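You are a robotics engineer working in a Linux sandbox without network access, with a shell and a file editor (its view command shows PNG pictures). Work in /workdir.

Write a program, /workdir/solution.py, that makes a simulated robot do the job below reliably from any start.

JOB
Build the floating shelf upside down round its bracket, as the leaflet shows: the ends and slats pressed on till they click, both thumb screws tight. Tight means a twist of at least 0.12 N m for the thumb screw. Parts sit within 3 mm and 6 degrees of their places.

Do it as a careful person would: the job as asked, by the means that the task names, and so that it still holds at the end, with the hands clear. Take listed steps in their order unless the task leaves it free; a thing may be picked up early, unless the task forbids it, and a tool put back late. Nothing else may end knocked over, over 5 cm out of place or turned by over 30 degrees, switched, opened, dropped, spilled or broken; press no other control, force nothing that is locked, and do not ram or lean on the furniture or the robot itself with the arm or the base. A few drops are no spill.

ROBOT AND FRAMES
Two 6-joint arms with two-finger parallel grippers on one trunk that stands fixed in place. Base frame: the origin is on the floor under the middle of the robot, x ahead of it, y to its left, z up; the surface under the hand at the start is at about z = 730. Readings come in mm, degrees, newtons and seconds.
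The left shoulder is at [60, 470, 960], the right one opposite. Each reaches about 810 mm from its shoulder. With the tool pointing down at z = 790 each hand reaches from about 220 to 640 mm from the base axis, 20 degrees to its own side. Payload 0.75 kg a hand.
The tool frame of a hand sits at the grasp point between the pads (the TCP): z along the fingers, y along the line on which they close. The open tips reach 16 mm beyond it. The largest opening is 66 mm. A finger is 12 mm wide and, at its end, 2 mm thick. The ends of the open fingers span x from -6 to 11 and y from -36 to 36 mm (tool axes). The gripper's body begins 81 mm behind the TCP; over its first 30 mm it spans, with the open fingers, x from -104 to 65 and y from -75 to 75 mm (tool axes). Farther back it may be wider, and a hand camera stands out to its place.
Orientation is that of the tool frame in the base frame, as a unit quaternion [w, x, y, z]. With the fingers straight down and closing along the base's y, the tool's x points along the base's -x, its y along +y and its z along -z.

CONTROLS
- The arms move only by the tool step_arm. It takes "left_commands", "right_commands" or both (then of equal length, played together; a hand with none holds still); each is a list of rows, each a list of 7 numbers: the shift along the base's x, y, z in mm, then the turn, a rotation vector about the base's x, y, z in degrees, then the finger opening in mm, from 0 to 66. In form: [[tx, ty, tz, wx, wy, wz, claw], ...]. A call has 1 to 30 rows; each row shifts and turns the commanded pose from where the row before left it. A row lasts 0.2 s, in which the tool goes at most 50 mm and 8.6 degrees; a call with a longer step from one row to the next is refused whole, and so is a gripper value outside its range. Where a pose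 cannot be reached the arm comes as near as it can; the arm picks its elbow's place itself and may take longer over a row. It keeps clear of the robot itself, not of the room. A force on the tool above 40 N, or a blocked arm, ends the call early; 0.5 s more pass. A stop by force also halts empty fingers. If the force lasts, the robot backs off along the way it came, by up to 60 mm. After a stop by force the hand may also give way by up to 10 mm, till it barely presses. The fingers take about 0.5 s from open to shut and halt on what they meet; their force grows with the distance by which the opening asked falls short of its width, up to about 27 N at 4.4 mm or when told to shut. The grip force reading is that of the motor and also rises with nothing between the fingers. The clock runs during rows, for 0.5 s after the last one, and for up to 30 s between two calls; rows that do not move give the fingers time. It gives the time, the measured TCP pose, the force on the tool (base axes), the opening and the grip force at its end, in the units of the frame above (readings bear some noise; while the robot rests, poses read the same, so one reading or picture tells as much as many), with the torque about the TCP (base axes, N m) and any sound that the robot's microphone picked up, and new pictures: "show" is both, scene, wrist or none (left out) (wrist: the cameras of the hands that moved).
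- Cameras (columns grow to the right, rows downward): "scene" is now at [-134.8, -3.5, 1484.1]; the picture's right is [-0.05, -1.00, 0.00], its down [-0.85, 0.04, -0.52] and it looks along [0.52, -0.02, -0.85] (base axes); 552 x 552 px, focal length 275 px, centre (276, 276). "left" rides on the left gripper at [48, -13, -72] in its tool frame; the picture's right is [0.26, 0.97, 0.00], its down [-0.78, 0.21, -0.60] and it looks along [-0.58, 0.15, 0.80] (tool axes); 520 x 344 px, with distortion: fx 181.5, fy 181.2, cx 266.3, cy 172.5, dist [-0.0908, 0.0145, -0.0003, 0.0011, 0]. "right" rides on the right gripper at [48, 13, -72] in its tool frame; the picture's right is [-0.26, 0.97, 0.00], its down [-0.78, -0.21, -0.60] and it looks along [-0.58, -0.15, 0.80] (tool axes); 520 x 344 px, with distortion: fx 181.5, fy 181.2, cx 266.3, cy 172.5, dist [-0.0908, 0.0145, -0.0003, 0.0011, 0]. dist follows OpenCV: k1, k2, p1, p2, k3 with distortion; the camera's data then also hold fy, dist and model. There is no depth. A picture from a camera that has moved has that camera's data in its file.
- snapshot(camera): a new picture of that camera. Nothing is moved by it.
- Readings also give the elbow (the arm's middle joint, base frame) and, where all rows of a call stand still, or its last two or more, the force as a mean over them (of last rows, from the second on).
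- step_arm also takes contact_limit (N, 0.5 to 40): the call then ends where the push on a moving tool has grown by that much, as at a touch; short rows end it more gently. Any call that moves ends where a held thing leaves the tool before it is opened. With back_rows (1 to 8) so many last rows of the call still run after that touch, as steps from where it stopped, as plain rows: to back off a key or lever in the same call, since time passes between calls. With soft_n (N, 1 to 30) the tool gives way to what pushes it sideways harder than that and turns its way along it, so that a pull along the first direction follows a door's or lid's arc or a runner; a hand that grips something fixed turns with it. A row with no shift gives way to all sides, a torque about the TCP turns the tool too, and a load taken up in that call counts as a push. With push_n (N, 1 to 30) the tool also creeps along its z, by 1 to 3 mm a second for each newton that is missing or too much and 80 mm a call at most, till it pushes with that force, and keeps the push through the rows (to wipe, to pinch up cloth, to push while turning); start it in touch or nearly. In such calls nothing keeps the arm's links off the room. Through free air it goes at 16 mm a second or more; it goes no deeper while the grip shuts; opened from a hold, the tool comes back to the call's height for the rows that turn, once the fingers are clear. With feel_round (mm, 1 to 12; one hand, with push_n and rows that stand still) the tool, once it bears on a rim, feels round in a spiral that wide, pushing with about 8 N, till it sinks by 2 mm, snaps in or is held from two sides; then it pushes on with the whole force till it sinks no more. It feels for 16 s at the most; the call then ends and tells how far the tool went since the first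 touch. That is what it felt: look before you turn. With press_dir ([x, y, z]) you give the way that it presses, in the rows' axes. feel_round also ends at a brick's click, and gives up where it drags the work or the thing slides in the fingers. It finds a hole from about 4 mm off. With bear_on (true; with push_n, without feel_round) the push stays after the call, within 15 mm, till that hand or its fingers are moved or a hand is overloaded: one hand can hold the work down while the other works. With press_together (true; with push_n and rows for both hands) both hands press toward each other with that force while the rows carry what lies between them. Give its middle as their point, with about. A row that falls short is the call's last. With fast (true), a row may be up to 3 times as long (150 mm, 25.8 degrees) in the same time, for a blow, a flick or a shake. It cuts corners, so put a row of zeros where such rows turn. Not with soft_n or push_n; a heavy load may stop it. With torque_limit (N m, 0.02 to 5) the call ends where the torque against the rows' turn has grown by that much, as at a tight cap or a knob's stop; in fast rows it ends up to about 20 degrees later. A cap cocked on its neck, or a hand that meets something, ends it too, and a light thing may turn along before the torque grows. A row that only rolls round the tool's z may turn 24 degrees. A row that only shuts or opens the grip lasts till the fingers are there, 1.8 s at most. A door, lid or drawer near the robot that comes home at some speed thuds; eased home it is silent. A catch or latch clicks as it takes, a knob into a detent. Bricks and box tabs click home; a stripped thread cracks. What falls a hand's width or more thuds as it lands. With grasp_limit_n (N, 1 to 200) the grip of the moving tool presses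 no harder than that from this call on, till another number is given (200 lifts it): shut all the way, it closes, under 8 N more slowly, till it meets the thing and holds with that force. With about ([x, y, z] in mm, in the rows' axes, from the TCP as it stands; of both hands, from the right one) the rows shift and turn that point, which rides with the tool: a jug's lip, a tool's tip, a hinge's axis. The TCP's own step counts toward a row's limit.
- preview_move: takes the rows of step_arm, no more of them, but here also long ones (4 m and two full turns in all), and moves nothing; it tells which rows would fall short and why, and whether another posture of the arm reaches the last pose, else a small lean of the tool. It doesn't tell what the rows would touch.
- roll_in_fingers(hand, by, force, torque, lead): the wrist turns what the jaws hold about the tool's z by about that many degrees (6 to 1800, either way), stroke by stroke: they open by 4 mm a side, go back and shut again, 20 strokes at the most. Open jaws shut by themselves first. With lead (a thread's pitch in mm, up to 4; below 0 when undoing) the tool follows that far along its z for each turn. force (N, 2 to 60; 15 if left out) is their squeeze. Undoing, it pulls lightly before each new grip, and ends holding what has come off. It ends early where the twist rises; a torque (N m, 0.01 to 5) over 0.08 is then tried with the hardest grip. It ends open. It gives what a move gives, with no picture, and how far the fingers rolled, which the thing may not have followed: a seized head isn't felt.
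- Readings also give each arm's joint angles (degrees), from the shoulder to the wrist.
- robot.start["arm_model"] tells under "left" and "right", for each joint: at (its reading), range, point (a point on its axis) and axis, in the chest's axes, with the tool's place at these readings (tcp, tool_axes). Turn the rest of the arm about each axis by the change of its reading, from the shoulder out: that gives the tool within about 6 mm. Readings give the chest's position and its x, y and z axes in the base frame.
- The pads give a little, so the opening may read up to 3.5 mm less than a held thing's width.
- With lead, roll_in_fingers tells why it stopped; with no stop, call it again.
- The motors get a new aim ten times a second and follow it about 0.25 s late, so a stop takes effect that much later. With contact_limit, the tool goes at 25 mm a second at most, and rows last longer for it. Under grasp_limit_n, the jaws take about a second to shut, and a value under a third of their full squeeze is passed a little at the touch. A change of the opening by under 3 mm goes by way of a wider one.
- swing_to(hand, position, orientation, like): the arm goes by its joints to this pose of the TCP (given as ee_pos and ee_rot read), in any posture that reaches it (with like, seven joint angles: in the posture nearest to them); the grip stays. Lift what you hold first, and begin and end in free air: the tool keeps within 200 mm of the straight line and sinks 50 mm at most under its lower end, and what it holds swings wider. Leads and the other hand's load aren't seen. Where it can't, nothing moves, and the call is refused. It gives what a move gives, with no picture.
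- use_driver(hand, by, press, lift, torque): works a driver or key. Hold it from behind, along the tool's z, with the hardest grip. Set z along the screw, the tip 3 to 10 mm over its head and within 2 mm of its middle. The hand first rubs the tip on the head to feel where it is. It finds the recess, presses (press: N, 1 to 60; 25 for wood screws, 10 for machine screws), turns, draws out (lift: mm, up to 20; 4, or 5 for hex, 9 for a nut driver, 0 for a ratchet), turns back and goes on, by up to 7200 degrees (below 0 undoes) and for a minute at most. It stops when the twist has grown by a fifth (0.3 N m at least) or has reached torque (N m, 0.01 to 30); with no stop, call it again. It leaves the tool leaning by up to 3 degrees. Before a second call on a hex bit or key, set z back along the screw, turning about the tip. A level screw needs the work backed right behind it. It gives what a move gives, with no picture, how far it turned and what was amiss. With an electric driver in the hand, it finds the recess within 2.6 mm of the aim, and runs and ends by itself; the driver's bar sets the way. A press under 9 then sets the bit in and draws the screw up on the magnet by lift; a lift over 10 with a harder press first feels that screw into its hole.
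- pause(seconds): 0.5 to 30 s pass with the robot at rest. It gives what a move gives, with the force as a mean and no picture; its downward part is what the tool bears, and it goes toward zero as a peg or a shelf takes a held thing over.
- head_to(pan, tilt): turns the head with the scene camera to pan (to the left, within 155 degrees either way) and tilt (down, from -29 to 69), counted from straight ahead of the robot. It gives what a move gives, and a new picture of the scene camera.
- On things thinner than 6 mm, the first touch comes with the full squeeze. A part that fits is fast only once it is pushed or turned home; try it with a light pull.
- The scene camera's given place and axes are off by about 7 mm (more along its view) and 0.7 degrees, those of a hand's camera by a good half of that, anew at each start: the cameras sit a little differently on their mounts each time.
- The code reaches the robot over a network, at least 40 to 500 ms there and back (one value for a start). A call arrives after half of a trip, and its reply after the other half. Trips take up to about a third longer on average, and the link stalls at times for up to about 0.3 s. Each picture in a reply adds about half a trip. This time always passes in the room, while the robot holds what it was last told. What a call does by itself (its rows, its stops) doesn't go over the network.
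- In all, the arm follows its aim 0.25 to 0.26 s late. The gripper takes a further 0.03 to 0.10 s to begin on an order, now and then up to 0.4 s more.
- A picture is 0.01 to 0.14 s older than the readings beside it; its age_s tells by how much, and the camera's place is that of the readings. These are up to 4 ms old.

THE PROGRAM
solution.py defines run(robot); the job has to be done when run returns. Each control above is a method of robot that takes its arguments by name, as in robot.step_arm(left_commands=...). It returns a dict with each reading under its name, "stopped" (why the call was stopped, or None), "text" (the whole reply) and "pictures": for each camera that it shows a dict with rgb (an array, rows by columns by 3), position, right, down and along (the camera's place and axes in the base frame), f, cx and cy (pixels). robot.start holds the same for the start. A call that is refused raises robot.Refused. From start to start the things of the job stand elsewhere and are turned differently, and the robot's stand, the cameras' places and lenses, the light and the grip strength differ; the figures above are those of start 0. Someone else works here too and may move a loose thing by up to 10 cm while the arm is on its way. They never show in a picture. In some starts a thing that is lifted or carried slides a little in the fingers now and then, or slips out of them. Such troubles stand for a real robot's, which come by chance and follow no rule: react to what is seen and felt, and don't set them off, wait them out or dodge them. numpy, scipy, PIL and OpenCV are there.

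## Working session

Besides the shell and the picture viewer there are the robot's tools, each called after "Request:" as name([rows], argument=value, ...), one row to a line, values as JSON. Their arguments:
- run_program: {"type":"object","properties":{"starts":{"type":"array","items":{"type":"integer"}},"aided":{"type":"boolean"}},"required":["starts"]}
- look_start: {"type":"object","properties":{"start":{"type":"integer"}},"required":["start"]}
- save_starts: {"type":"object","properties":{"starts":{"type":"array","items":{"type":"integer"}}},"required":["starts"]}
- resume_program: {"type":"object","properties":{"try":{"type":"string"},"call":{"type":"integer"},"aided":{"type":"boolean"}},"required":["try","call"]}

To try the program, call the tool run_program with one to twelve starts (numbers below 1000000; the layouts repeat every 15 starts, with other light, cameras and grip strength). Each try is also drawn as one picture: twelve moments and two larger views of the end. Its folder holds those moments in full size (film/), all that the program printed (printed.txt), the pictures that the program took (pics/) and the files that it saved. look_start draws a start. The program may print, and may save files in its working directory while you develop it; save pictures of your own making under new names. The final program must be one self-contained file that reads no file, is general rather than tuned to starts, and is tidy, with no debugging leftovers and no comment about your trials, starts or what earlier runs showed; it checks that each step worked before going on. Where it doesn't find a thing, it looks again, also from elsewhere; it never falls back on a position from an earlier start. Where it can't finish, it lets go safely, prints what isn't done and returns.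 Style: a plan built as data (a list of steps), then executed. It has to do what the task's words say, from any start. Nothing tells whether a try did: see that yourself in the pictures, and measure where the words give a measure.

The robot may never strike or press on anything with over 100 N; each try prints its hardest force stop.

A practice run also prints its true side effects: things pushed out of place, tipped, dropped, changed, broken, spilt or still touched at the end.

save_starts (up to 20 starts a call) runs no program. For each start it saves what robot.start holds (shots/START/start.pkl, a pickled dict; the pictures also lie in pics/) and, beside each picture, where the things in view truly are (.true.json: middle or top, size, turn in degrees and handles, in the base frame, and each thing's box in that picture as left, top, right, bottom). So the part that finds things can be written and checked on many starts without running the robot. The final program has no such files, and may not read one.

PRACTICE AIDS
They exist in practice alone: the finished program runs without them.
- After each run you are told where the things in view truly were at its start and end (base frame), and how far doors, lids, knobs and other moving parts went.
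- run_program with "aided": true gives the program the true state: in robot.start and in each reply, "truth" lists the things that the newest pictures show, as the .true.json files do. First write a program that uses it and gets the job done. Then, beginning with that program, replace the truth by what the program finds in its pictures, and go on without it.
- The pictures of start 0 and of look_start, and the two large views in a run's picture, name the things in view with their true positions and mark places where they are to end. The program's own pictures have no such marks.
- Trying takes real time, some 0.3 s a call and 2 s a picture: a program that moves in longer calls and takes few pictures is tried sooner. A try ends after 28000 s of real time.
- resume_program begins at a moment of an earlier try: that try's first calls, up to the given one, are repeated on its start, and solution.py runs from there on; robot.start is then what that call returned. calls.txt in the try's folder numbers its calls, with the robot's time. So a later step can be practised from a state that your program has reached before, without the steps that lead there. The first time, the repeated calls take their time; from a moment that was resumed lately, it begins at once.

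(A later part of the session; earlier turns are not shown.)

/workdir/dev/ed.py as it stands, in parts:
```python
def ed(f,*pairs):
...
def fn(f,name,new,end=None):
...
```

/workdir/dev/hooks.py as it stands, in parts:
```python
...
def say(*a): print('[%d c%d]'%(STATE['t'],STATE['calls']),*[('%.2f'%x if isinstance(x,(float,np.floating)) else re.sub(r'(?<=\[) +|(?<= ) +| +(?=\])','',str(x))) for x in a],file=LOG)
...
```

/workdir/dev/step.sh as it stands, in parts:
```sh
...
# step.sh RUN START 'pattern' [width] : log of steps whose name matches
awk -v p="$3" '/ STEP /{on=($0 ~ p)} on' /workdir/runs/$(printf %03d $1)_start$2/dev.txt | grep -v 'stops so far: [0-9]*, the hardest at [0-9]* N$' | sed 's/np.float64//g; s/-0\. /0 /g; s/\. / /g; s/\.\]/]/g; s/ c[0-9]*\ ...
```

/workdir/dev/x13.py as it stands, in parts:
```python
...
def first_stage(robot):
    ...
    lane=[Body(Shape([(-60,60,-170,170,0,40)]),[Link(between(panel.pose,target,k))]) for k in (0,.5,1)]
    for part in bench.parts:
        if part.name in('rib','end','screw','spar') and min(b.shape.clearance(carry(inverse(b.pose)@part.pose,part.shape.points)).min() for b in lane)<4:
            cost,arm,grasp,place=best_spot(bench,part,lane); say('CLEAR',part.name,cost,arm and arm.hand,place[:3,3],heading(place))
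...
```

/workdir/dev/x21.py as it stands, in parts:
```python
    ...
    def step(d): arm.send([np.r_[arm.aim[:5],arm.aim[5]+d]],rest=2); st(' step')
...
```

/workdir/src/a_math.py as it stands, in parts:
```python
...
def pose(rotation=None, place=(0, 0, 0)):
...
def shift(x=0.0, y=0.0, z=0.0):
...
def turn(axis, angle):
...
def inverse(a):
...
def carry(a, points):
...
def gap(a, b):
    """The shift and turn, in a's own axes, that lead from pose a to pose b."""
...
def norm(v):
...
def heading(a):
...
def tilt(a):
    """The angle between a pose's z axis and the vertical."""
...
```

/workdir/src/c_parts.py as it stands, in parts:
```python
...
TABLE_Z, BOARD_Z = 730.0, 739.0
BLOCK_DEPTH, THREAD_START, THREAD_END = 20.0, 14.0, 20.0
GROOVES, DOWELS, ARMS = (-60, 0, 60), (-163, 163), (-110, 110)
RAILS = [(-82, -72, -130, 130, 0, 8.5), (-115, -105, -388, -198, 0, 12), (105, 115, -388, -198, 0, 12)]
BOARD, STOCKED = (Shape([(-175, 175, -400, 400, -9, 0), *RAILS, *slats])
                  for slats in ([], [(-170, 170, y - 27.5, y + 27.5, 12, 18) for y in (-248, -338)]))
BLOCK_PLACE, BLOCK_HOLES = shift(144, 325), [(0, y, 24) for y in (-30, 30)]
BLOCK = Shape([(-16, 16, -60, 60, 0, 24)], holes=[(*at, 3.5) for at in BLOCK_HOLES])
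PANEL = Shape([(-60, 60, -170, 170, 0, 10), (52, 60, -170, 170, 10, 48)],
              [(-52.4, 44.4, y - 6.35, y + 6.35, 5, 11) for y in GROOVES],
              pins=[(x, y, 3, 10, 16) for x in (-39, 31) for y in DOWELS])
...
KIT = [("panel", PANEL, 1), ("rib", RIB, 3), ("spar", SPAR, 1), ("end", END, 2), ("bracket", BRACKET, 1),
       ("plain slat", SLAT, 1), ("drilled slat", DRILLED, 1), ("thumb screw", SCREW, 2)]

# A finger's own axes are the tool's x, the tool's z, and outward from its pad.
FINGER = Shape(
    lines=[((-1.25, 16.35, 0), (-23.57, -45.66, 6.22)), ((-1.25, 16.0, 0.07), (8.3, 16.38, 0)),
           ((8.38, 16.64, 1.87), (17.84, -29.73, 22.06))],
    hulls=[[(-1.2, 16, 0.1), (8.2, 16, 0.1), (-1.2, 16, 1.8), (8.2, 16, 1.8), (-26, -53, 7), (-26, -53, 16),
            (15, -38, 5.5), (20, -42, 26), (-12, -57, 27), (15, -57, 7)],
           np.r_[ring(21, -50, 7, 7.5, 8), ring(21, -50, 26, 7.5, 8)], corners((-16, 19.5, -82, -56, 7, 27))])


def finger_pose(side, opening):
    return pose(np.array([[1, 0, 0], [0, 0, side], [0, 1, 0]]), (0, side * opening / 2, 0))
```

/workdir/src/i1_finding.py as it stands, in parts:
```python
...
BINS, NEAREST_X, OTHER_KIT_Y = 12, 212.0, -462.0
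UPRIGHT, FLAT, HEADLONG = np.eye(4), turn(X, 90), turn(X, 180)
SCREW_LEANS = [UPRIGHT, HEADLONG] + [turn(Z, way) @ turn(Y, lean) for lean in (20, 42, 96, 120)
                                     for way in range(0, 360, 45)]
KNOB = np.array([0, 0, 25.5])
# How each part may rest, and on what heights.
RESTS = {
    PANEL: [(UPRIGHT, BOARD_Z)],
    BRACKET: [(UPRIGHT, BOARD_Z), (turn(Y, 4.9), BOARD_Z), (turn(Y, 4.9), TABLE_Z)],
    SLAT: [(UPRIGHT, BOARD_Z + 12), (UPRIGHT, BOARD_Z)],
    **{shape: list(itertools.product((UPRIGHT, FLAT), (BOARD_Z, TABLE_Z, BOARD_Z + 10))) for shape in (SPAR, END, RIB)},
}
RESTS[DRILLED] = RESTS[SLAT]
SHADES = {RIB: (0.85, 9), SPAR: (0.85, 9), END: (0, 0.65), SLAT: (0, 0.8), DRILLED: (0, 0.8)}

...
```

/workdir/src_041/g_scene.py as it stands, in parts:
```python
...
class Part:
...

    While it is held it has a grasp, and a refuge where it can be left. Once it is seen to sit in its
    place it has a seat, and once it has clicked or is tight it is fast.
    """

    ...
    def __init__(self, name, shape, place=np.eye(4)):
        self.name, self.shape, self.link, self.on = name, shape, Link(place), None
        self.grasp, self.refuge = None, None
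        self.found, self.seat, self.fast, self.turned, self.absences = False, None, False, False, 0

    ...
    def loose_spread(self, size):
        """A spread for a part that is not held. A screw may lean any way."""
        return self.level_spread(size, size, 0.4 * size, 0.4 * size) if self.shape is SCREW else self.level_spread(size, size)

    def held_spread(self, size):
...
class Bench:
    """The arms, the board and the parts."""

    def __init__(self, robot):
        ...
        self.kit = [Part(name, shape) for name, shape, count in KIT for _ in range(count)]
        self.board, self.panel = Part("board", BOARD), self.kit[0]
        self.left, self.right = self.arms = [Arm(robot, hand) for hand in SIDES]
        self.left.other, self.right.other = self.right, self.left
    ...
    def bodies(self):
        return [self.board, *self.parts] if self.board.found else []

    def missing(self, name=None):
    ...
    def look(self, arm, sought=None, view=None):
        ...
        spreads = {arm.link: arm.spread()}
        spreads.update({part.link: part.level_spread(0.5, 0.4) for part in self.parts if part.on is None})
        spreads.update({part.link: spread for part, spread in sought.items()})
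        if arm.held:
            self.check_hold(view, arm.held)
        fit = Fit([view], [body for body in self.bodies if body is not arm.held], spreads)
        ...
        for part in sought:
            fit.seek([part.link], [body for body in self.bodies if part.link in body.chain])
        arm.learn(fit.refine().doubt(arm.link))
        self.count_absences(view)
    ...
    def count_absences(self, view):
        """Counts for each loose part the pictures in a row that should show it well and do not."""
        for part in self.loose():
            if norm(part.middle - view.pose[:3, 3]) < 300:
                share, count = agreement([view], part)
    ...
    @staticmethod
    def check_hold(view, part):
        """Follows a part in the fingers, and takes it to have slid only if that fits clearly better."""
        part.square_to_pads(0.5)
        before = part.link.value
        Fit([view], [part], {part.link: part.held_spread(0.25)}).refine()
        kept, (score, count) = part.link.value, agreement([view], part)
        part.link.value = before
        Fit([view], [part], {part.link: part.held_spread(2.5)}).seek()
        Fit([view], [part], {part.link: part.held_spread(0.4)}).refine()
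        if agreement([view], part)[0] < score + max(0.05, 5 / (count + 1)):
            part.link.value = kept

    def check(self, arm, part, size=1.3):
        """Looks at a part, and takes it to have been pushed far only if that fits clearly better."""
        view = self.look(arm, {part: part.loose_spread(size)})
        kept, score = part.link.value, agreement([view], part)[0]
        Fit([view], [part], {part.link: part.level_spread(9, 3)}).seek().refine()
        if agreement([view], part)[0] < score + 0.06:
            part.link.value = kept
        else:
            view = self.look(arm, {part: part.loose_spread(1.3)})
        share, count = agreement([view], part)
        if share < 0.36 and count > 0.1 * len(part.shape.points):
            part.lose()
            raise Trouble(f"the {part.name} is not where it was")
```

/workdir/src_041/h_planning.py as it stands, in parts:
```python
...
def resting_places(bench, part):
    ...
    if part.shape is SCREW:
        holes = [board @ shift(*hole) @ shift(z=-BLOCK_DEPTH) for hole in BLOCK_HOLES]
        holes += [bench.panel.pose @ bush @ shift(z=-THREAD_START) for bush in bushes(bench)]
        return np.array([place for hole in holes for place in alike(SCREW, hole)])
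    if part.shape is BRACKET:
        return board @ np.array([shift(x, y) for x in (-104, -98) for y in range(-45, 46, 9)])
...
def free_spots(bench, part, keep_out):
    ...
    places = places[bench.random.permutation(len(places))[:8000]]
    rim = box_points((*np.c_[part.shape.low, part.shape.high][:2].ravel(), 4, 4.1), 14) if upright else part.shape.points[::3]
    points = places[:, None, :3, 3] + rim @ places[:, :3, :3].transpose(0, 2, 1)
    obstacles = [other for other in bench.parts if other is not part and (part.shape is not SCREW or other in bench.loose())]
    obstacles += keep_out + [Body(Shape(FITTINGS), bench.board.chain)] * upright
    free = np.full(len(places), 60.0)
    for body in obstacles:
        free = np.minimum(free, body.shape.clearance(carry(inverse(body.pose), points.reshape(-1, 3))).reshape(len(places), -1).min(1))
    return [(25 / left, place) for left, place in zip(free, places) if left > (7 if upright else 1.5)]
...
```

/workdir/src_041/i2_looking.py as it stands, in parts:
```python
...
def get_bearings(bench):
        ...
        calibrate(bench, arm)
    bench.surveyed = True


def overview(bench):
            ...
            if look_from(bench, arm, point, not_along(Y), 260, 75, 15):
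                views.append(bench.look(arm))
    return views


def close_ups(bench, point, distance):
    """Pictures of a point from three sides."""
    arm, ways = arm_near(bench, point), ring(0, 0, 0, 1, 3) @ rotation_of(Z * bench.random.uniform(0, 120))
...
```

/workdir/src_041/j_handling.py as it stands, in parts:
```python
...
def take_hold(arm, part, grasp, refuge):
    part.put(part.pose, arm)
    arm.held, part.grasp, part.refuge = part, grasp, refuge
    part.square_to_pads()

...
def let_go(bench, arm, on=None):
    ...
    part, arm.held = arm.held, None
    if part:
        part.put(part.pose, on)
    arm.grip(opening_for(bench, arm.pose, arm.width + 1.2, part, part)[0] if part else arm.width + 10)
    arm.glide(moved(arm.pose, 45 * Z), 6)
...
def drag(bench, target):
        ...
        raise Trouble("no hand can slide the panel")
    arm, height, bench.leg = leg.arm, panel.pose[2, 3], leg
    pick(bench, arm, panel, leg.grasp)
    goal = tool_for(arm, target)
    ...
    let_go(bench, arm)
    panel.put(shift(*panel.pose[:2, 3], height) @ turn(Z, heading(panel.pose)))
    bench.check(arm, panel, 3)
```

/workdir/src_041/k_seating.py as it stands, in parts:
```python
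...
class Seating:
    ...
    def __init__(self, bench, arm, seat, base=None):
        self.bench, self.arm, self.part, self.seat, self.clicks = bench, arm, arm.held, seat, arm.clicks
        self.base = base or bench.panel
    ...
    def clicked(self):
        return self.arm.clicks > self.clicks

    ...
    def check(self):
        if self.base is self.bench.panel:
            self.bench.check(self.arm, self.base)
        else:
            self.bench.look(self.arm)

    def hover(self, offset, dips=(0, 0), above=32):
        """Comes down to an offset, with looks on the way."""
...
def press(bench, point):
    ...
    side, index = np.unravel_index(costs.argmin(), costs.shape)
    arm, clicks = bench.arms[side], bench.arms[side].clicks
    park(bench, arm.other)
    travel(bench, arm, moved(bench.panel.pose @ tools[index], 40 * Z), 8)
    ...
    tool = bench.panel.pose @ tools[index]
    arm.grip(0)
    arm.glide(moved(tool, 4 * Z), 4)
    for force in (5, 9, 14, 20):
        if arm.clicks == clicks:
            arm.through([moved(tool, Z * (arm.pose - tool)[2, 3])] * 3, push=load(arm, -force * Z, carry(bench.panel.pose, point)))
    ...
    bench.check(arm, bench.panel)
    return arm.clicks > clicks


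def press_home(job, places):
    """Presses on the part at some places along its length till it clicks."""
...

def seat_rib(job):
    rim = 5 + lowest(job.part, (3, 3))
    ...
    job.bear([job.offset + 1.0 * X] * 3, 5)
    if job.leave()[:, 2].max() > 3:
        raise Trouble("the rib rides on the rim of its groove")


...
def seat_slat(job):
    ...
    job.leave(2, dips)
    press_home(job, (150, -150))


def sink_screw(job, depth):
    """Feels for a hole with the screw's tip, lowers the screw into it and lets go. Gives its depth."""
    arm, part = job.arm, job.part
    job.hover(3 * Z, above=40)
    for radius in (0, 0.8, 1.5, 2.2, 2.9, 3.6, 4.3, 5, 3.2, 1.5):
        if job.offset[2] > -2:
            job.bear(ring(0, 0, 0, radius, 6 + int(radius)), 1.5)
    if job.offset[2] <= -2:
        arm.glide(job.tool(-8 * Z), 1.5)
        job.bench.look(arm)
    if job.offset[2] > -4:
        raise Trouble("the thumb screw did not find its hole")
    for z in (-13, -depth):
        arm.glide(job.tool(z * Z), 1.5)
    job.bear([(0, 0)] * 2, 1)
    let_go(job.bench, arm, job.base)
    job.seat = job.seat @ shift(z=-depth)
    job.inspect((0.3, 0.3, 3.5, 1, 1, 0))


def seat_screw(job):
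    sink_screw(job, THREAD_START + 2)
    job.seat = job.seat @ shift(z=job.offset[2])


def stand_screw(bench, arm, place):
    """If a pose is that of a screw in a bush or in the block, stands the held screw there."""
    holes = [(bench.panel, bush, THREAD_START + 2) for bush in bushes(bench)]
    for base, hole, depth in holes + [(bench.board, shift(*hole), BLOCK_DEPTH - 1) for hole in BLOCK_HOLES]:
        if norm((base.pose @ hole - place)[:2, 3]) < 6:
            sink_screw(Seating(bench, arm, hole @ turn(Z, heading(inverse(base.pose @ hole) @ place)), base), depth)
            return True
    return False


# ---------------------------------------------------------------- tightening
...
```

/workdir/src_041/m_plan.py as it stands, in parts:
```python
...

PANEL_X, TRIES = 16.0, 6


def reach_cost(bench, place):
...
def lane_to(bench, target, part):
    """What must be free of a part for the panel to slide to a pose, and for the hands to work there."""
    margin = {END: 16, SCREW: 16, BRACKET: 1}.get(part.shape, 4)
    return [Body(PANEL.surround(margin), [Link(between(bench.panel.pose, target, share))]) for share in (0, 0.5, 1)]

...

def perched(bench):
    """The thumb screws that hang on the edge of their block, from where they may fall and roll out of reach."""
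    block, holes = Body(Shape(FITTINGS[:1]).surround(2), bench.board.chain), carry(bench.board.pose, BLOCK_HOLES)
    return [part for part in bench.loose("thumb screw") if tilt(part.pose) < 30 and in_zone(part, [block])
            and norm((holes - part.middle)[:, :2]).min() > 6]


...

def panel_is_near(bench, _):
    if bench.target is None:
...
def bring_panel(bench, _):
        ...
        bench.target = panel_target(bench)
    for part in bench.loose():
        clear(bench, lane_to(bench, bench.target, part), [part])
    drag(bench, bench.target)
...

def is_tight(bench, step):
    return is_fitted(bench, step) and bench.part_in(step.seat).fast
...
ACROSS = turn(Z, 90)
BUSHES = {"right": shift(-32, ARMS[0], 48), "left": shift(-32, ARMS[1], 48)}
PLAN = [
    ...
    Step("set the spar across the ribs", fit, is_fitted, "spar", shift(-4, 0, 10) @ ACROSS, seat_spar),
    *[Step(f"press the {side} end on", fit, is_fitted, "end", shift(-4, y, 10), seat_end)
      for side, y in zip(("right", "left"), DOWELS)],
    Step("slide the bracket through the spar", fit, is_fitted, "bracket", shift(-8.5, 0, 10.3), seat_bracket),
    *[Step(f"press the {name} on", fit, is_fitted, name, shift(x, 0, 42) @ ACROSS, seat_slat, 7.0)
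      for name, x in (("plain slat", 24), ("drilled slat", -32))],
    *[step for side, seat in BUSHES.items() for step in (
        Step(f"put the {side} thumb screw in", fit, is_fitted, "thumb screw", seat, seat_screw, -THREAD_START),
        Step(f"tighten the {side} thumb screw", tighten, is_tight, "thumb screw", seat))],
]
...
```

```bash
cd /workdir; grep -h ' found ' runs/04[01]_start*/dev.txt | python3 -c "
import sys,re,collections
D=collections.defaultdict(list)
for l in sys.stdin:
    m=re.match(r'\[(\d+) c\d+\] found (.*?) (\d\.\d+) \[.*\] (\S+)',l)
    D[m[2]].append((float(m[3]),int(m[1])>330,float(m[4])))
for k,v in D.items(): print(k,' '.join('%.2f%s%s'%(a,'*'*b,'t%d'%t if 0<t and abs(t-90)>1 else '') for a,b,t in sorted(v)))
"; grep -h '\] screw \[' runs/04[01]_start*/dev.txt | sed 's/np.float64//g; s/[()]//g' | cut -c1-110 | head -50
```

```text
drilled slat 0.64* 0.75 0.79 0.85 0.86 0.86 0.86 0.88 0.89 0.92 0.93 0.93 0.94 0.95 0.95 0.95 0.96 0.97 0.97 1.01* 1.03
plain slat 0.68 0.77 0.80 0.81 0.81 0.82 0.82 0.83 0.84 0.85 0.86 0.86 0.87 0.88 0.89 0.89 0.92 0.94
bracket 0.53 0.59 0.60 0.60 0.61 0.61t4 0.65 0.65 0.65 0.65 0.66 0.67* 0.70 0.77 0.79 0.79* 0.82 0.82 0.83t4 0.84
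spar 0.40* 0.49* 0.50 0.54 0.55 0.63 0.63 0.64 0.64 0.66 0.67 0.68 0.69 0.69 0.69 0.70 0.72 0.73 0.74 0.95
rib 0.50 0.51 0.53 0.53 0.54 0.54 0.54 0.57t1 0.59 0.59 0.59 0.60 0.61 0.61 0.62 0.62 0.62 0.63 0.64 0.64 0.64 0.64 0.64t91 0.65 0.66 0.66 0.67 0.67 0.68 0.68 0.68 0.69 0.70 0.70 0.71 0.71 0.71 0.72 0.72 0.72 0.72 0.73 0.73 0.73 0.73 0.74 0.74 0.74 0.75 0.77 0.78 0.79 0.83 0.92
end 0.50 0.51 0.54 0.56 0.56 0.58 0.61 0.61 0.62 0.62 0.62 0.65 0.66 0.67 0.67 0.67 0.69 0.70 0.70 0.70 0.71 0.72 0.72 0.72 0.72 0.73 0.73 0.74 0.74 0.75 0.75 0.78 0.79 0.81 0.82 0.82 0.82* 0.96*
[117 c71] screw [442.92 158.62 766.] [0.64, 2, 0.64, 2, 0.63, 5, 0.62, 7, 0.62, 5, 0.61, 8]
[137 c78] screw [647.92 213.62 748.] [0.73, 39, 0.73, 39, 0.71, 39, 0.71, 39, 0.66, 34, 0.61, 40]
[827 c530] screw [460.36 55.98 784.] [0.35, 27, 0.29, 44, 0.28, 26, 0.27, 54, 0.23, 52, 0.23, 6]
[842 c536] screw [617.86 200.98 796.] [0.18, 119, 0.17, 34, 0.17, 53, 0.17, 90, 0.17, 45, 0.16, 23]
[858 c542] screw [412.86 180.98 742.] [0.67, 178, 0.31, 75, 0.19, 109, 0.18, 108, 0.17, 118, 0.17, 120]
[98 c64] screw [514.51 229.55 766.] [0.73, 5, 0.7, 7, 0.7, 8, 0.68, 8, 0.68, 7, 0.67, 7]
[113 c70] screw [654.51 244.55 754.] [0.66, 4, 0.65, 4, 0.65, 4, 0.64, 3, 0.63, 5, 0.63, 5]
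[99 c64] screw [694.78 189.13 754.] [0.73, 2, 0.73, 2, 0.73, 2, 0.72, 2, 0.71, 2, 0.71, 2]
[118 c72] screw [674.78 -503.37 736.] [0.44, 167, 0.36, 131, 0.32, 95, 0.29, 96, 0.15, 91, 0.14, 89]
[139 c80] screw [509.78 396.63 748.] [0.66, 35, 0.64, 35, 0.64, 36, 0.6, 39, 0.53, 141, 0.5, 29]
[146 c80] screw [682.02 237.92 748.] [0.65, 39, 0.64, 39, 0.6, 5, 0.59, 11, 0.58, 35, 0.58, 13]
[192 c99] screw [709.52 -219.58 760.] [0.32, 51, 0.3, 95, 0.3, 164, 0.3, 106, 0.3, 4, 0.29, 106]
[253 c137] screw [677.02 297.92 766.] [0.64, 1, 0.64, 2, 0.64, 2, 0.62, 4, 0.62, 8, 0.62, 5]
[109 c65] screw [443.49 -87.4 766.] [0.73, 5, 0.72, 4, 0.71, 8, 0.7, 7, 0.7, 7, 0.7, 9]
[128 c73] screw [613.49 142.6 796.] [0.25, 91, 0.24, 79, 0.22, 18, 0.21, 25, 0.21, 17, 0.2, 171]
[144 c79] screw [640.99 160.1 772.] [0.68, 0, 0.66, 1, 0.66, 15, 0.65, 14, 0.64, 12, 0.63, 3]
[808 c485] screw [699.28 161.21 736.] [0.65, 175, 0.37, 91, 0.37, 97, 0.35, 83, 0.32, 86, 0.25, 120]
[1219 c769] screw [434.91 -104.44 802.] [0.72, 99, 0.46, 48, 0.44, 101, 0.42, 31, 0.4, 112, 0.4, 66]
[106 c64] screw [390.37 109.48 766.] [0.75, 7, 0.75, 7, 0.75, 6, 0.74, 6, 0.74, 3, 0.73, 10]
[124 c71] screw [545.37 204.48 766.] [0.73, 15, 0.72, 17, 0.71, 16, 0.7, 15, 0.69, 18, 0.69, 16]
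[286 c160] screw [542.56 298.19 802.] [0.25, 93, 0.25, 13, 0.24, 15, 0.24, 6, 0.22, 7, 0.22, 86]
[304 c166] screw [542.56 178.19 754.] [0.66, 82, 0.65, 97, 0.53, 38, 0.51, 23, 0.5, 15, 0.5, 3]
[149 c70] screw [613.04 302.85 772.] [0.67, 5, 0.65, 4, 0.64, 6, 0.64, 7, 0.64, 6, 0.63, 6]
[170 c76] screw [475.54 112.85 766.] [0.76, 2, 0.76, 1, 0.76, 1, 0.76, 3, 0.75, 2, 0.75, 5]
[125 c70] screw [653.14 185.95 760.] [0.54, 5, 0.53, 5, 0.53, 5, 0.52, 10, 0.51, 9, 0.5, 9]
[144 c77] screw [470.64 390.95 748.] [0.61, 47, 0.6, 49, 0.57, 37, 0.5, 131, 0.46, 19, 0.45, 14]
[145 c71] screw [487.37 303.79 766.] [0.7, 3, 0.68, 3, 0.68, 3, 0.67, 3, 0.66, 7, 0.64, 9]
[165 c77] screw [554.87 251.29 766.] [0.65, 3, 0.64, 3, 0.64, 3, 0.63, 3, 0.63, 7, 0.6, 8]
[117 c64] screw [650.16 296.87 766.] [0.59, 7, 0.59, 9, 0.59, 7, 0.57, 8, 0.54, 10, 0.53, 13]
[138 c71] screw [602.66 -548.13 802.] [0.25, 17, 0.25, 29, 0.25, 39, 0.24, 17, 0.24, 41, 0.24, 36]
[159 c78] screw [602.66 -560.63 802.] [0.25, 11, 0.25, 14, 0.25, 110, 0.22, 23, 0.22, 14, 0.21, 12]
[174 c84] screw [687.66 -215.63 760.] [0.32, 56, 0.3, 106, 0.29, 54, 0.28, 47, 0.28, 105, 0.28, 23]
[198 c92] screw [652.66 246.87 754.] [0.62, 24, 0.61, 39, 0.58, 24, 0.54, 1, 0.53, 5, 0.52, 15]
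[395 c206] screw [618.01 264.99 772.] [0.6, 6, 0.6, 7, 0.6, 6, 0.6, 10, 0.56, 6, 0.56, 9]
[1319 c739] screw [634.34 305.27 748.] [0.51, 54, 0.44, 116, 0.43, 31, 0.42, 25, 0.41, 28, 0.41, 28]
[1384 c771] screw [527.99 162.86 754.] [0.45, 7, 0.43, 116, 0.43, 17, 0.42, 7, 0.41, 6, 0.4, 13]
[1402 c777] screw [467.99 55.36 784.] [0.5, 45, 0.36, 54, 0.36, 25, 0.33, 18, 0.32, 17, 0.27, 10]
[165 c71] screw [462.28 -84.82 766.] [0.71, 7, 0.69, 6, 0.69, 7, 0.69, 7, 0.68, 5, 0.68, 5]
[194 c79] screw [654.78 167.68 766.] [0.71, 4, 0.7, 3, 0.69, 6, 0.69, 5, 0.69, 6, 0.68, 2]
[420 c186] screw [609.33 145.24 802.] [0.3, 25, 0.27, 29, 0.27, 126, 0.26, 44, 0.26, 15, 0.25, 47]
[441 c192] screw [666.83 190.24 790.] [0.23, 176, 0.23, 114, 0.22, 38, 0.22, 19, 0.21, 13, 0.2, 8]
[456 c198] screw [609.33 140.24 802.] [0.32, 10, 0.31, 18, 0.28, 23, 0.28, 19, 0.27, 79, 0.27, 21]
[530 c232] screw [647.28 192.68 802.] [0.27, 43, 0.25, 39, 0.24, 51, 0.22, 21, 0.22, 176, 0.22, 27]
[550 c238] screw [707.28 145.18 736.] [0.6, 173, 0.31, 81, 0.21, 122, 0.2, 81, 0.19, 103, 0.17, 107]
[106 c64] screw [600.55 125.44 754.] [0.64, 2, 0.63, 2, 0.62, 1, 0.62, 2, 0.61, 2, 0.59, 2]
[148 c80] screw [605.55 180.44 760.] [0.67, 9, 0.66, 3, 0.66, 2, 0.66, 7, 0.66, 8, 0.65, 1]
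[114 c64] screw [314.19 148.03 766.] [0.73, 2, 0.73, 2, 0.72, 4, 0.72, 4, 0.7, 3, 0.69, 4]
[134 c72] screw [606.69 -439.47 802.] [0.22, 113, 0.2, 91, 0.2, 26, 0.2, 101, 0.19, 124, 0.19, 2]
[156 c80] screw [674.19 375.53 742.] [0.62, 177, 0.43, 122, 0.43, 122, 0.42, 102, 0.41, 122, 0.41, 124]
[1246 c685] screw [443.38 82.4 784.] [0.44, 42, 0.31, 22, 0.29, 82, 0.29, 52, 0.28, 29, 0.27, 99]
```

```bash
cd /workdir; cat > /tmp/e1.py <<'EOF'
exec(open('/workdir/dev/ed.py').read())
# ---- parts
ed('c_', '''       ("plain slat", SLAT, 1), ("drilled slat", DRILLED, 1), ("thumb screw", SCREW, 2)]
''', '''       ("plain slat", SLAT, 1), ("drilled slat", DRILLED, 1), ("thumb screw", SCREW, 2)]

# How each part may rest, and on what heights.
UPRIGHT, FLAT, HEADLONG = np.eye(4), turn(X, 90), turn(X, 180)
RESTS = {
    PANEL: [(UPRIGHT, BOARD_Z)],
    SCREW: [(UPRIGHT, BOARD_Z)],
    BRACKET: [(UPRIGHT, BOARD_Z), (turn(Y, 4.9), BOARD_Z), (turn(Y, 4.9), TABLE_Z)],
    **{shape: [(UPRIGHT, BOARD_Z + 12), (UPRIGHT, BOARD_Z)] for shape in (SLAT, DRILLED)},
    **{shape: list(itertools.product((UPRIGHT, FLAT), (BOARD_Z, TABLE_Z, BOARD_Z + 10))) for shape in (SPAR, END, RIB)},
}
''',
'''BOARD, STOCKED = (Shape([(-175, 175, -400, 400, -9, 0), *RAILS, *slats])
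                  for slats in ([], [(-170, 170, y - 27.5, y + 27.5, 12, 18) for y in (-248, -338)]))
''','''STOCK = [(128, 160, 265, 385, 0, 24)] + [(-170, 170, y - 27.5, y + 27.5, 12, 18) for y in (-248, -338)]
BOARD, STOCKED = (Shape([(-175, 175, -400, 400, -9, 0), *RAILS, *stock]) for stock in ([], STOCK))
''')
ed('i1', '''UPRIGHT, FLAT, HEADLONG = np.eye(4), turn(X, 90), turn(X, 180)
SCREW_LEANS = [UPRIGHT, HEADLONG] + [turn(Z, way) @ turn(Y, lean) for lean in (20, 42, 96, 120)
''','''SCREW_LEANS = [UPRIGHT, HEADLONG] + [turn(Z, way) @ turn(Y, lean) for lean in (20, 42, 66, 94, 120)
''','''# How each part may rest, and on what heights.
RESTS = {
    PANEL: [(UPRIGHT, BOARD_Z)],
    BRACKET: [(UPRIGHT, BOARD_Z), (turn(Y, 4.9), BOARD_Z), (turn(Y, 4.9), TABLE_Z)],
    SLAT: [(UPRIGHT, BOARD_Z + 12), (UPRIGHT, BOARD_Z)],
    **{shape: list(itertools.product((UPRIGHT, FLAT), (BOARD_Z, TABLE_Z, BOARD_Z + 10))) for shape in (SPAR, END, RIB)},
}
RESTS[DRILLED] = RESTS[SLAT]
''','')
# ---- scene
ed('g_', '''    While it is held it has a grasp, and a refuge where it can be left. Once it is seen to sit in its
    place it has a seat, and once it has clicked or is tight it is fast.
''','''    While it is held it has a grasp, and a refuge where it can be left. Once it is seen to sit in its
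    place it has a seat, and once it has clicked or is tight it is fast. A misfit has to be set in anew.
''','''        self.grasp, self.refuge = None, None
''','''        self.grasp, self.refuge, self.misfit = None, None, False
''','''        """A spread for a part that is not held. A screw may lean any way."""
        return self.level_spread(size, size, 0.4 * size, 0.4 * size) if self.shape is SCREW else self.level_spread(size, size)
''','''        """A spread for a part that is not held. Unless it rests on a face, it may lean and rise too."""
        leans = all(norm(self.pose[2, :3] - face[2, :3]) > 1e-4 for face, _ in RESTS[self.shape])
        return self.level_spread(size, size, 0.4 * size * leans, 0.4 * size * leans)
''','''    """The arms, the board and the parts."""''','''    """The arms, the board with its block for the screws, and the parts."""''',
'''        self.board, self.panel = Part("board", BOARD), self.kit[0]
''','''        self.board, self.block, self.panel = Part("board", BOARD), Part("block", BLOCK), self.kit[0]
''','''        return [self.board, *self.parts] if self.board.found else []
''','''        return [body for body in (self.board, self.block, *self.parts) if body.found and self.board.found]

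    @property
    def clicks(self):
        return self.left.clicks + self.right.clicks

    def with_riders(self, part):
        return [body for body in self.bodies if part.link in body.chain]
''','''        spreads.update({part.link: part.level_spread(0.5, 0.4) for part in self.parts if part.on is None})
''','''        spreads.update({body.link: body.level_spread(0.5, 0.4) for body in self.bodies[1:] if body.on is None})
''','''[body for body in self.bodies if part.link in body.chain])
        arm.learn''','''self.with_riders(part))
        arm.learn''','''        """Counts for each loose part the pictures in a row that should show it well and do not."""
        for part in self.loose():
''','''        """Counts for each part that may fall over the pictures in a row that should show it well and do not."""
        ribs = [part for part in self.parts if part.seat is not None]
        for part in self.loose() + ribs * all(part.shape is RIB for part in ribs):
''')
fn('g_','check_hold','''
    def check_hold(view, part):
        """Follows a part in the fingers, and takes it to have slid only if that fits clearly better."""
        part.square_to_pads(0.5)
        before = part.link.value
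        Fit([view], [part], {part.link: part.held_spread(0.25)}).refine()
        for size, doubtful in ((2.5, 1.0), (5.0, 0.55)):
            kept, (score, count) = part.link.value, agreement([view], part)
            if score < doubtful:
                part.link.value = before
                Fit([view], [part], {part.link: part.held_spread(size)}).seek()
                Fit([view], [part], {part.link: part.held_spread(0.4)}).refine()
                if agreement([view], part)[0] < score + max(0.02 * size, 5 / (count + 1)):
                    part.link.value = kept
''')
fn('g_','check','''
    def check(self, arm, part, size=1.3):
        """Looks at a part, and takes it to have been pushed far only if that fits clearly better."""
        view, bodies = self.look(arm, {part: part.loose_spread(size)}), self.with_riders(part)
        kept, score = part.link.value, agreement([view], *bodies)[0]
        Fit([view], bodies, {part.link: part.level_spread(9, 3)}).seek().refine()
        if agreement([view], *bodies)[0] < score + 0.06:
            part.link.value = kept
        else:
            view = self.look(arm, {part: part.loose_spread(1.3)})
        share, count = agreement([view], part)
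        if max(share, agreement([view], *bodies)[0]) < 0.36 and count > 0.1 * len(part.shape.points):
            part.lose()
            raise Trouble(f"the {part.name} is not where it was")
''')
# ---- planning
fn('h_','bushes','''
Hole = collections.namedtuple("Hole", "base place depth")


def holes(bench):
    """The holes of the block and the bushes of the seated slat in which no screw stands."""
    slats = [part for part in bench.parts if part.shape is DRILLED and part.fast]
    every = [Hole(bench.panel, slat.link.value @ shift(x, 0, 6), THREAD_START) for slat in slats for x in ARMS]
    every += [Hole(bench.block, shift(*at), BLOCK_DEPTH) for at in BLOCK_HOLES]
    screws = [part for part in bench.parts if part.shape is SCREW and not isinstance(part.on, Arm)]
    return [hole for hole in every if all(norm((standing_in(hole) - part.pose)[:2, 3]) > 18 for part in screws)]


def standing_in(hole):
    return hole.base.pose @ hole.place @ shift(z=-hole.depth)
''')
ed('h_','''        holes = [board @ shift(*hole) @ shift(z=-BLOCK_DEPTH) for hole in BLOCK_HOLES]
        holes += [bench.panel.pose @ bush @ shift(z=-THREAD_START) for bush in bushes(bench)]
        return np.array([place for hole in holes for place in alike(SCREW, hole)])
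''','''        return np.array([place for hole in holes(bench) for place in alike(SCREW, standing_in(hole))]).reshape(-1, 4, 4)
''','''.ravel(), 4, 4.1), 14) if upright''','''.ravel(), 4, 16), 14) if upright''',
'''    obstacles += keep_out + [Body(Shape(FITTINGS), bench.board.chain)] * upright
''','''    obstacles += keep_out + [Body(Shape(RAILS), bench.board.chain), bench.block] * upright
''','''.reshape(len(places), -1).min(1))''','''.reshape(-1, len(rim)).min(1))''')
# ---- looking
ed('i2','''    bench.surveyed = True
''','''    bench.block.put(bench.board.pose @ BLOCK_PLACE)
    bench.surveyed = True
''','''                views.append(bench.look(arm))
    return views
''','''                views.append(bench.look(arm))
    bench.block.put(bench.board.pose @ BLOCK_PLACE)
    Fit(views, [bench.block], {bench.block.link: bench.block.level_spread(3, 1)}).seek().refine()
    say('block', gap(bench.board.pose @ BLOCK_PLACE, bench.block.pose), agreement(views, bench.block))
    return views
''')
# ---- handling
ed('j_','''    arm.held, part.grasp, part.refuge = part, grasp, refuge
''','''    arm.held, part.grasp, part.refuge, part.misfit = part, grasp, refuge, False
''','''    if part:
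        part.put(part.pose, on)
''','''    if part is bench.panel:
        part.put(shift(*part.pose[:2, 3], BOARD_Z) @ turn(Z, heading(part.pose)))
    elif part:
        part.put(part.pose, on)
''','''    arm, height, bench.leg = leg.arm, panel.pose[2, 3], leg
''','''    arm, bench.leg = leg.arm, leg
''','''    panel.put(shift(*panel.pose[:2, 3], height) @ turn(Z, heading(panel.pose)))
    bench.check''','''    bench.check''','''    arm.grip(0)
    if not holds(arm, grasp.width):
        let_go''','''    arm.grip(0)
    say('width', arm.width, arm.squeeze)
    if not holds(arm, grasp.width):
        let_go''')
# ---- seating
ed('k_','''bench, arm, arm.held, seat, arm.clicks''','''bench, arm, arm.held, seat, bench.clicks''',
'''self.arm.clicks > self.clicks''','''self.bench.clicks > self.clicks''',
'''            self.bench.look(self.arm)

    def hover''','''            self.bench.look(self.arm, {self.base: self.base.level_spread(2, 0.7)})

    def hover''','''    arm, clicks = bench.arms[side], bench.arms[side].clicks
''','''    arm, clicks = bench.arms[side], bench.clicks
''','''        if arm.clicks == clicks:''','''        if bench.clicks == clicks:''','''    return arm.clicks > clicks''','''    return bench.clicks > clicks''',
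'''    job.leave()
    press_home(job, (0,))
''','''    job.leave()
''','''    press_home(job, (150, -150))
''','','''    if job.leave()[:, 2].max() > 3:
''','''    job.part.misfit = job.leave()[:, 2].max() > 3
    if job.part.misfit:
''')
t=open('/workdir/src/k_seating.py').read()
a=t.index('def press_home'); b=t.index('def seat_rib'); t=t[:a]+t[b:]
open('/workdir/src/k_seating.py','w').write(t)
fn('k_','sink_screw','''
def sink_screw(job, depth):
    """Feels for a hole with the screw's tip, in wider circles till it sinks, lowers it in and lets go."""
    arm, radii, radius = job.arm, iter((0.8, 1.5, 2.2, 2.9, 3.6, 4.3, 5, 3.2, 1.5)), 0
    job.hover(3 * Z, above=40)
    for _ in range(16):
        if job.bear(ring(0, 0, 0, radius, 6 + int(radius)), 1.5) < 0.8:
            radius = next(radii, None)
        if job.offset[2] < -4.5 or radius is None:
            break
    if job.offset[2] <= -2:
        arm.glide(job.tool(-8 * Z), 1.5)
        job.bench.look(arm)
    if job.offset[2] > -4.5:
        raise Trouble("the thumb screw did not find its hole")
    for z in (-13, -depth):
        arm.glide(job.tool(z * Z), 1.5)
    job.bear([(0, 0)] * 2, 1)
    let_go(job.bench, arm, job.base)
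    job.seat = job.seat @ shift(z=-depth)
    job.inspect((0.3, 0.3, 3.5, 1, 1, 0))
''')
fn('k_','seat_screw','''
def seat_screw(job):
    sink_screw(job, THREAD_START + 2)
''')
fn('k_','stand_screw','''
def stand_screw(bench, arm, place):
    """If a pose is that of a screw in a bush or in the block, stands the held screw there."""
    for hole in holes(bench):
        if norm((standing_in(hole) - place)[:2, 3]) < 8:
            seat = hole.place @ turn(Z, heading(inverse(standing_in(hole)) @ place))
            sink_screw(Seating(bench, arm, seat, hole.base), min(hole.depth + 2, BLOCK_DEPTH - 1))
            return True
    return False
''')
# ---- plan
fn('m_','perched','''
def perched(bench):
    """The thumb screws that hang on the edge of their block, from where they may fall and roll out of reach."""
    return [part for part in bench.loose("thumb screw") if part.on is None and tilt(part.pose) < 30
            and BLOCK.clearance(carry(inverse(bench.block.pose) @ part.pose, [18 * Z]))[0] < 9]
''')
fn('m_','panel_is_near','''
def panel_is_near(bench, step):
    if bench.target is None:
        return False
    begun = any(part.seat is not None for part in bench.kit)
    miss = gap(bench.target, bench.panel.pose)
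    return (begun and bench.tries[step.what] > 1) or any(part.shape is SLAT and part.fast for part in bench.kit) or (
        norm(miss[:2]) < (18 if begun else 9) and abs(miss[5]) < (8 if begun else 4))
''')
ed('m_','''{END: 16, SCREW: 16, BRACKET: 1}.get(part.shape, 4)''','''{END: 16, SCREW: 16, RIB: 4, SPAR: 4}.get(part.shape, 1)''',
'''for share in (0, 0.5, 1)]''','''for share in (0.1, 0.5, 1)]''')
fn('m_','fit','''
def seat_for(bench, part, seat):
    """The pose in a seat that is nearest to a part's own. A screw keeps its depth."""
    seat = min(alike(part.shape, bench.panel.pose @ seat), key=lambda each: norm(gap(each, part.pose)[3:]))
    return seat @ shift(z=gap(seat, part.pose)[2].clip(-22, -10) * (part.shape is SCREW))


def lies_in(bench, part, seat):
    misses = carry(part.pose, part.shape.corners) - carry(seat_for(bench, part, seat), part.shape.corners)
    return not part.misfit and norm(misses[:, :2]).max() < 2.5 and abs(misses[:, 2]).max() < 3.5


def settle(bench, part, seat):
    """Takes a part to be in a seat. One that has yet to click stays as high as it was seen."""
    part.put(part.pose if part.shape in PRESS_SPOTS and not part.fast else seat_for(bench, part, seat), bench.panel)
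    part.seat = seat


def fit(bench, step):
    """Brings a part to its seat and seats it, unless it lies there already. What has clicked stays."""
    part = next((part for part in bench.loose(step.name) if lies_in(bench, part, step.seat)), None)
    if part is None:
        job = Seating(bench, *fetch(bench, step.name, step.seat, step.lift))
        part = job.part
        try:
            step.how(job)
        finally:
            if job.clicked and part.shape in PRESS_SPOTS:
                part.fast = True
                settle(bench, part, step.seat)
                if job.arm.held:
                    let_go(bench, job.arm, bench.panel)
    settle(bench, part, step.seat)


def press_home(bench, step):
    """Presses on a part till it clicks, or is found to have clicked before."""
    part = bench.part_in(step.seat)
    clicked = any(press(bench, carry(step.seat, spot)) for spot in PRESS_SPOTS[part.shape])
    part.fast = clicked or bench.clicks > sum(other.fast and other.shape in PRESS_SPOTS for other in bench.kit)
    if not part.fast:
        part.seat, part.misfit = None, True
        raise Trouble(f"the {part.name} did not click")
    settle(bench, part, step.seat)
''')
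ed('m_','PANEL_X, TRIES = 16.0, 6\n','PANEL_X, TRIES = 16.0, 6\nPRESS_SPOTS = {END: [(0, 0, 32)], SLAT: [(150, 0, 6), (-150, 0, 6)], DRILLED: [(150, 0, 6), (-150, 0, 6)]}\n',
'def is_tight(','def is_fast(','''    *[Step(f"press the {side} end on", fit, is_fitted, "end", shift(-4, y, 10), seat_end)
      for side, y in zip(("right", "left"), DOWELS)],
''','''    *[step for side, seat in END_SEATS.items() for step in (
        Step(f"set the {side} end on its dowels", fit, is_fitted, "end", seat, seat_end),
        Step(f"press the {side} end till it clicks", press_home, is_fast, "end", seat))],
''','''    *[Step(f"press the {name} on", fit, is_fitted, name, shift(x, 0, 42) @ ACROSS, seat_slat, 7.0)
      for name, x in (("plain slat", 24), ("drilled slat", -32))],
''','''    *[step for name, seat in SLAT_SEATS.items() for step in (
        Step(f"set the {name} on its dowels", fit, is_fitted, name, seat, seat_slat, 7.0),
        Step(f"press the {name} till it clicks", press_home, is_fast, name, seat))],
''','tighten, is_tight,','tighten, is_fast,','''BUSHES = {''','''END_SEATS = {"right": shift(-4, DOWELS[0], 10), "left": shift(-4, DOWELS[1], 10)}
SLAT_SEATS = {"plain slat": shift(24, 0, 42) @ ACROSS, "drilled slat": shift(-32, 0, 42) @ ACROSS}
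BUSHES = {''','''    for part in bench.loose():
        if part.absences > 1:''','''    for part in bench.parts:
        if part.absences > 1:''')
EOF
python /tmp/e1.py && grep -n "FITTINGS\|bushes(" src/*.py
```

```text
(no output)
```

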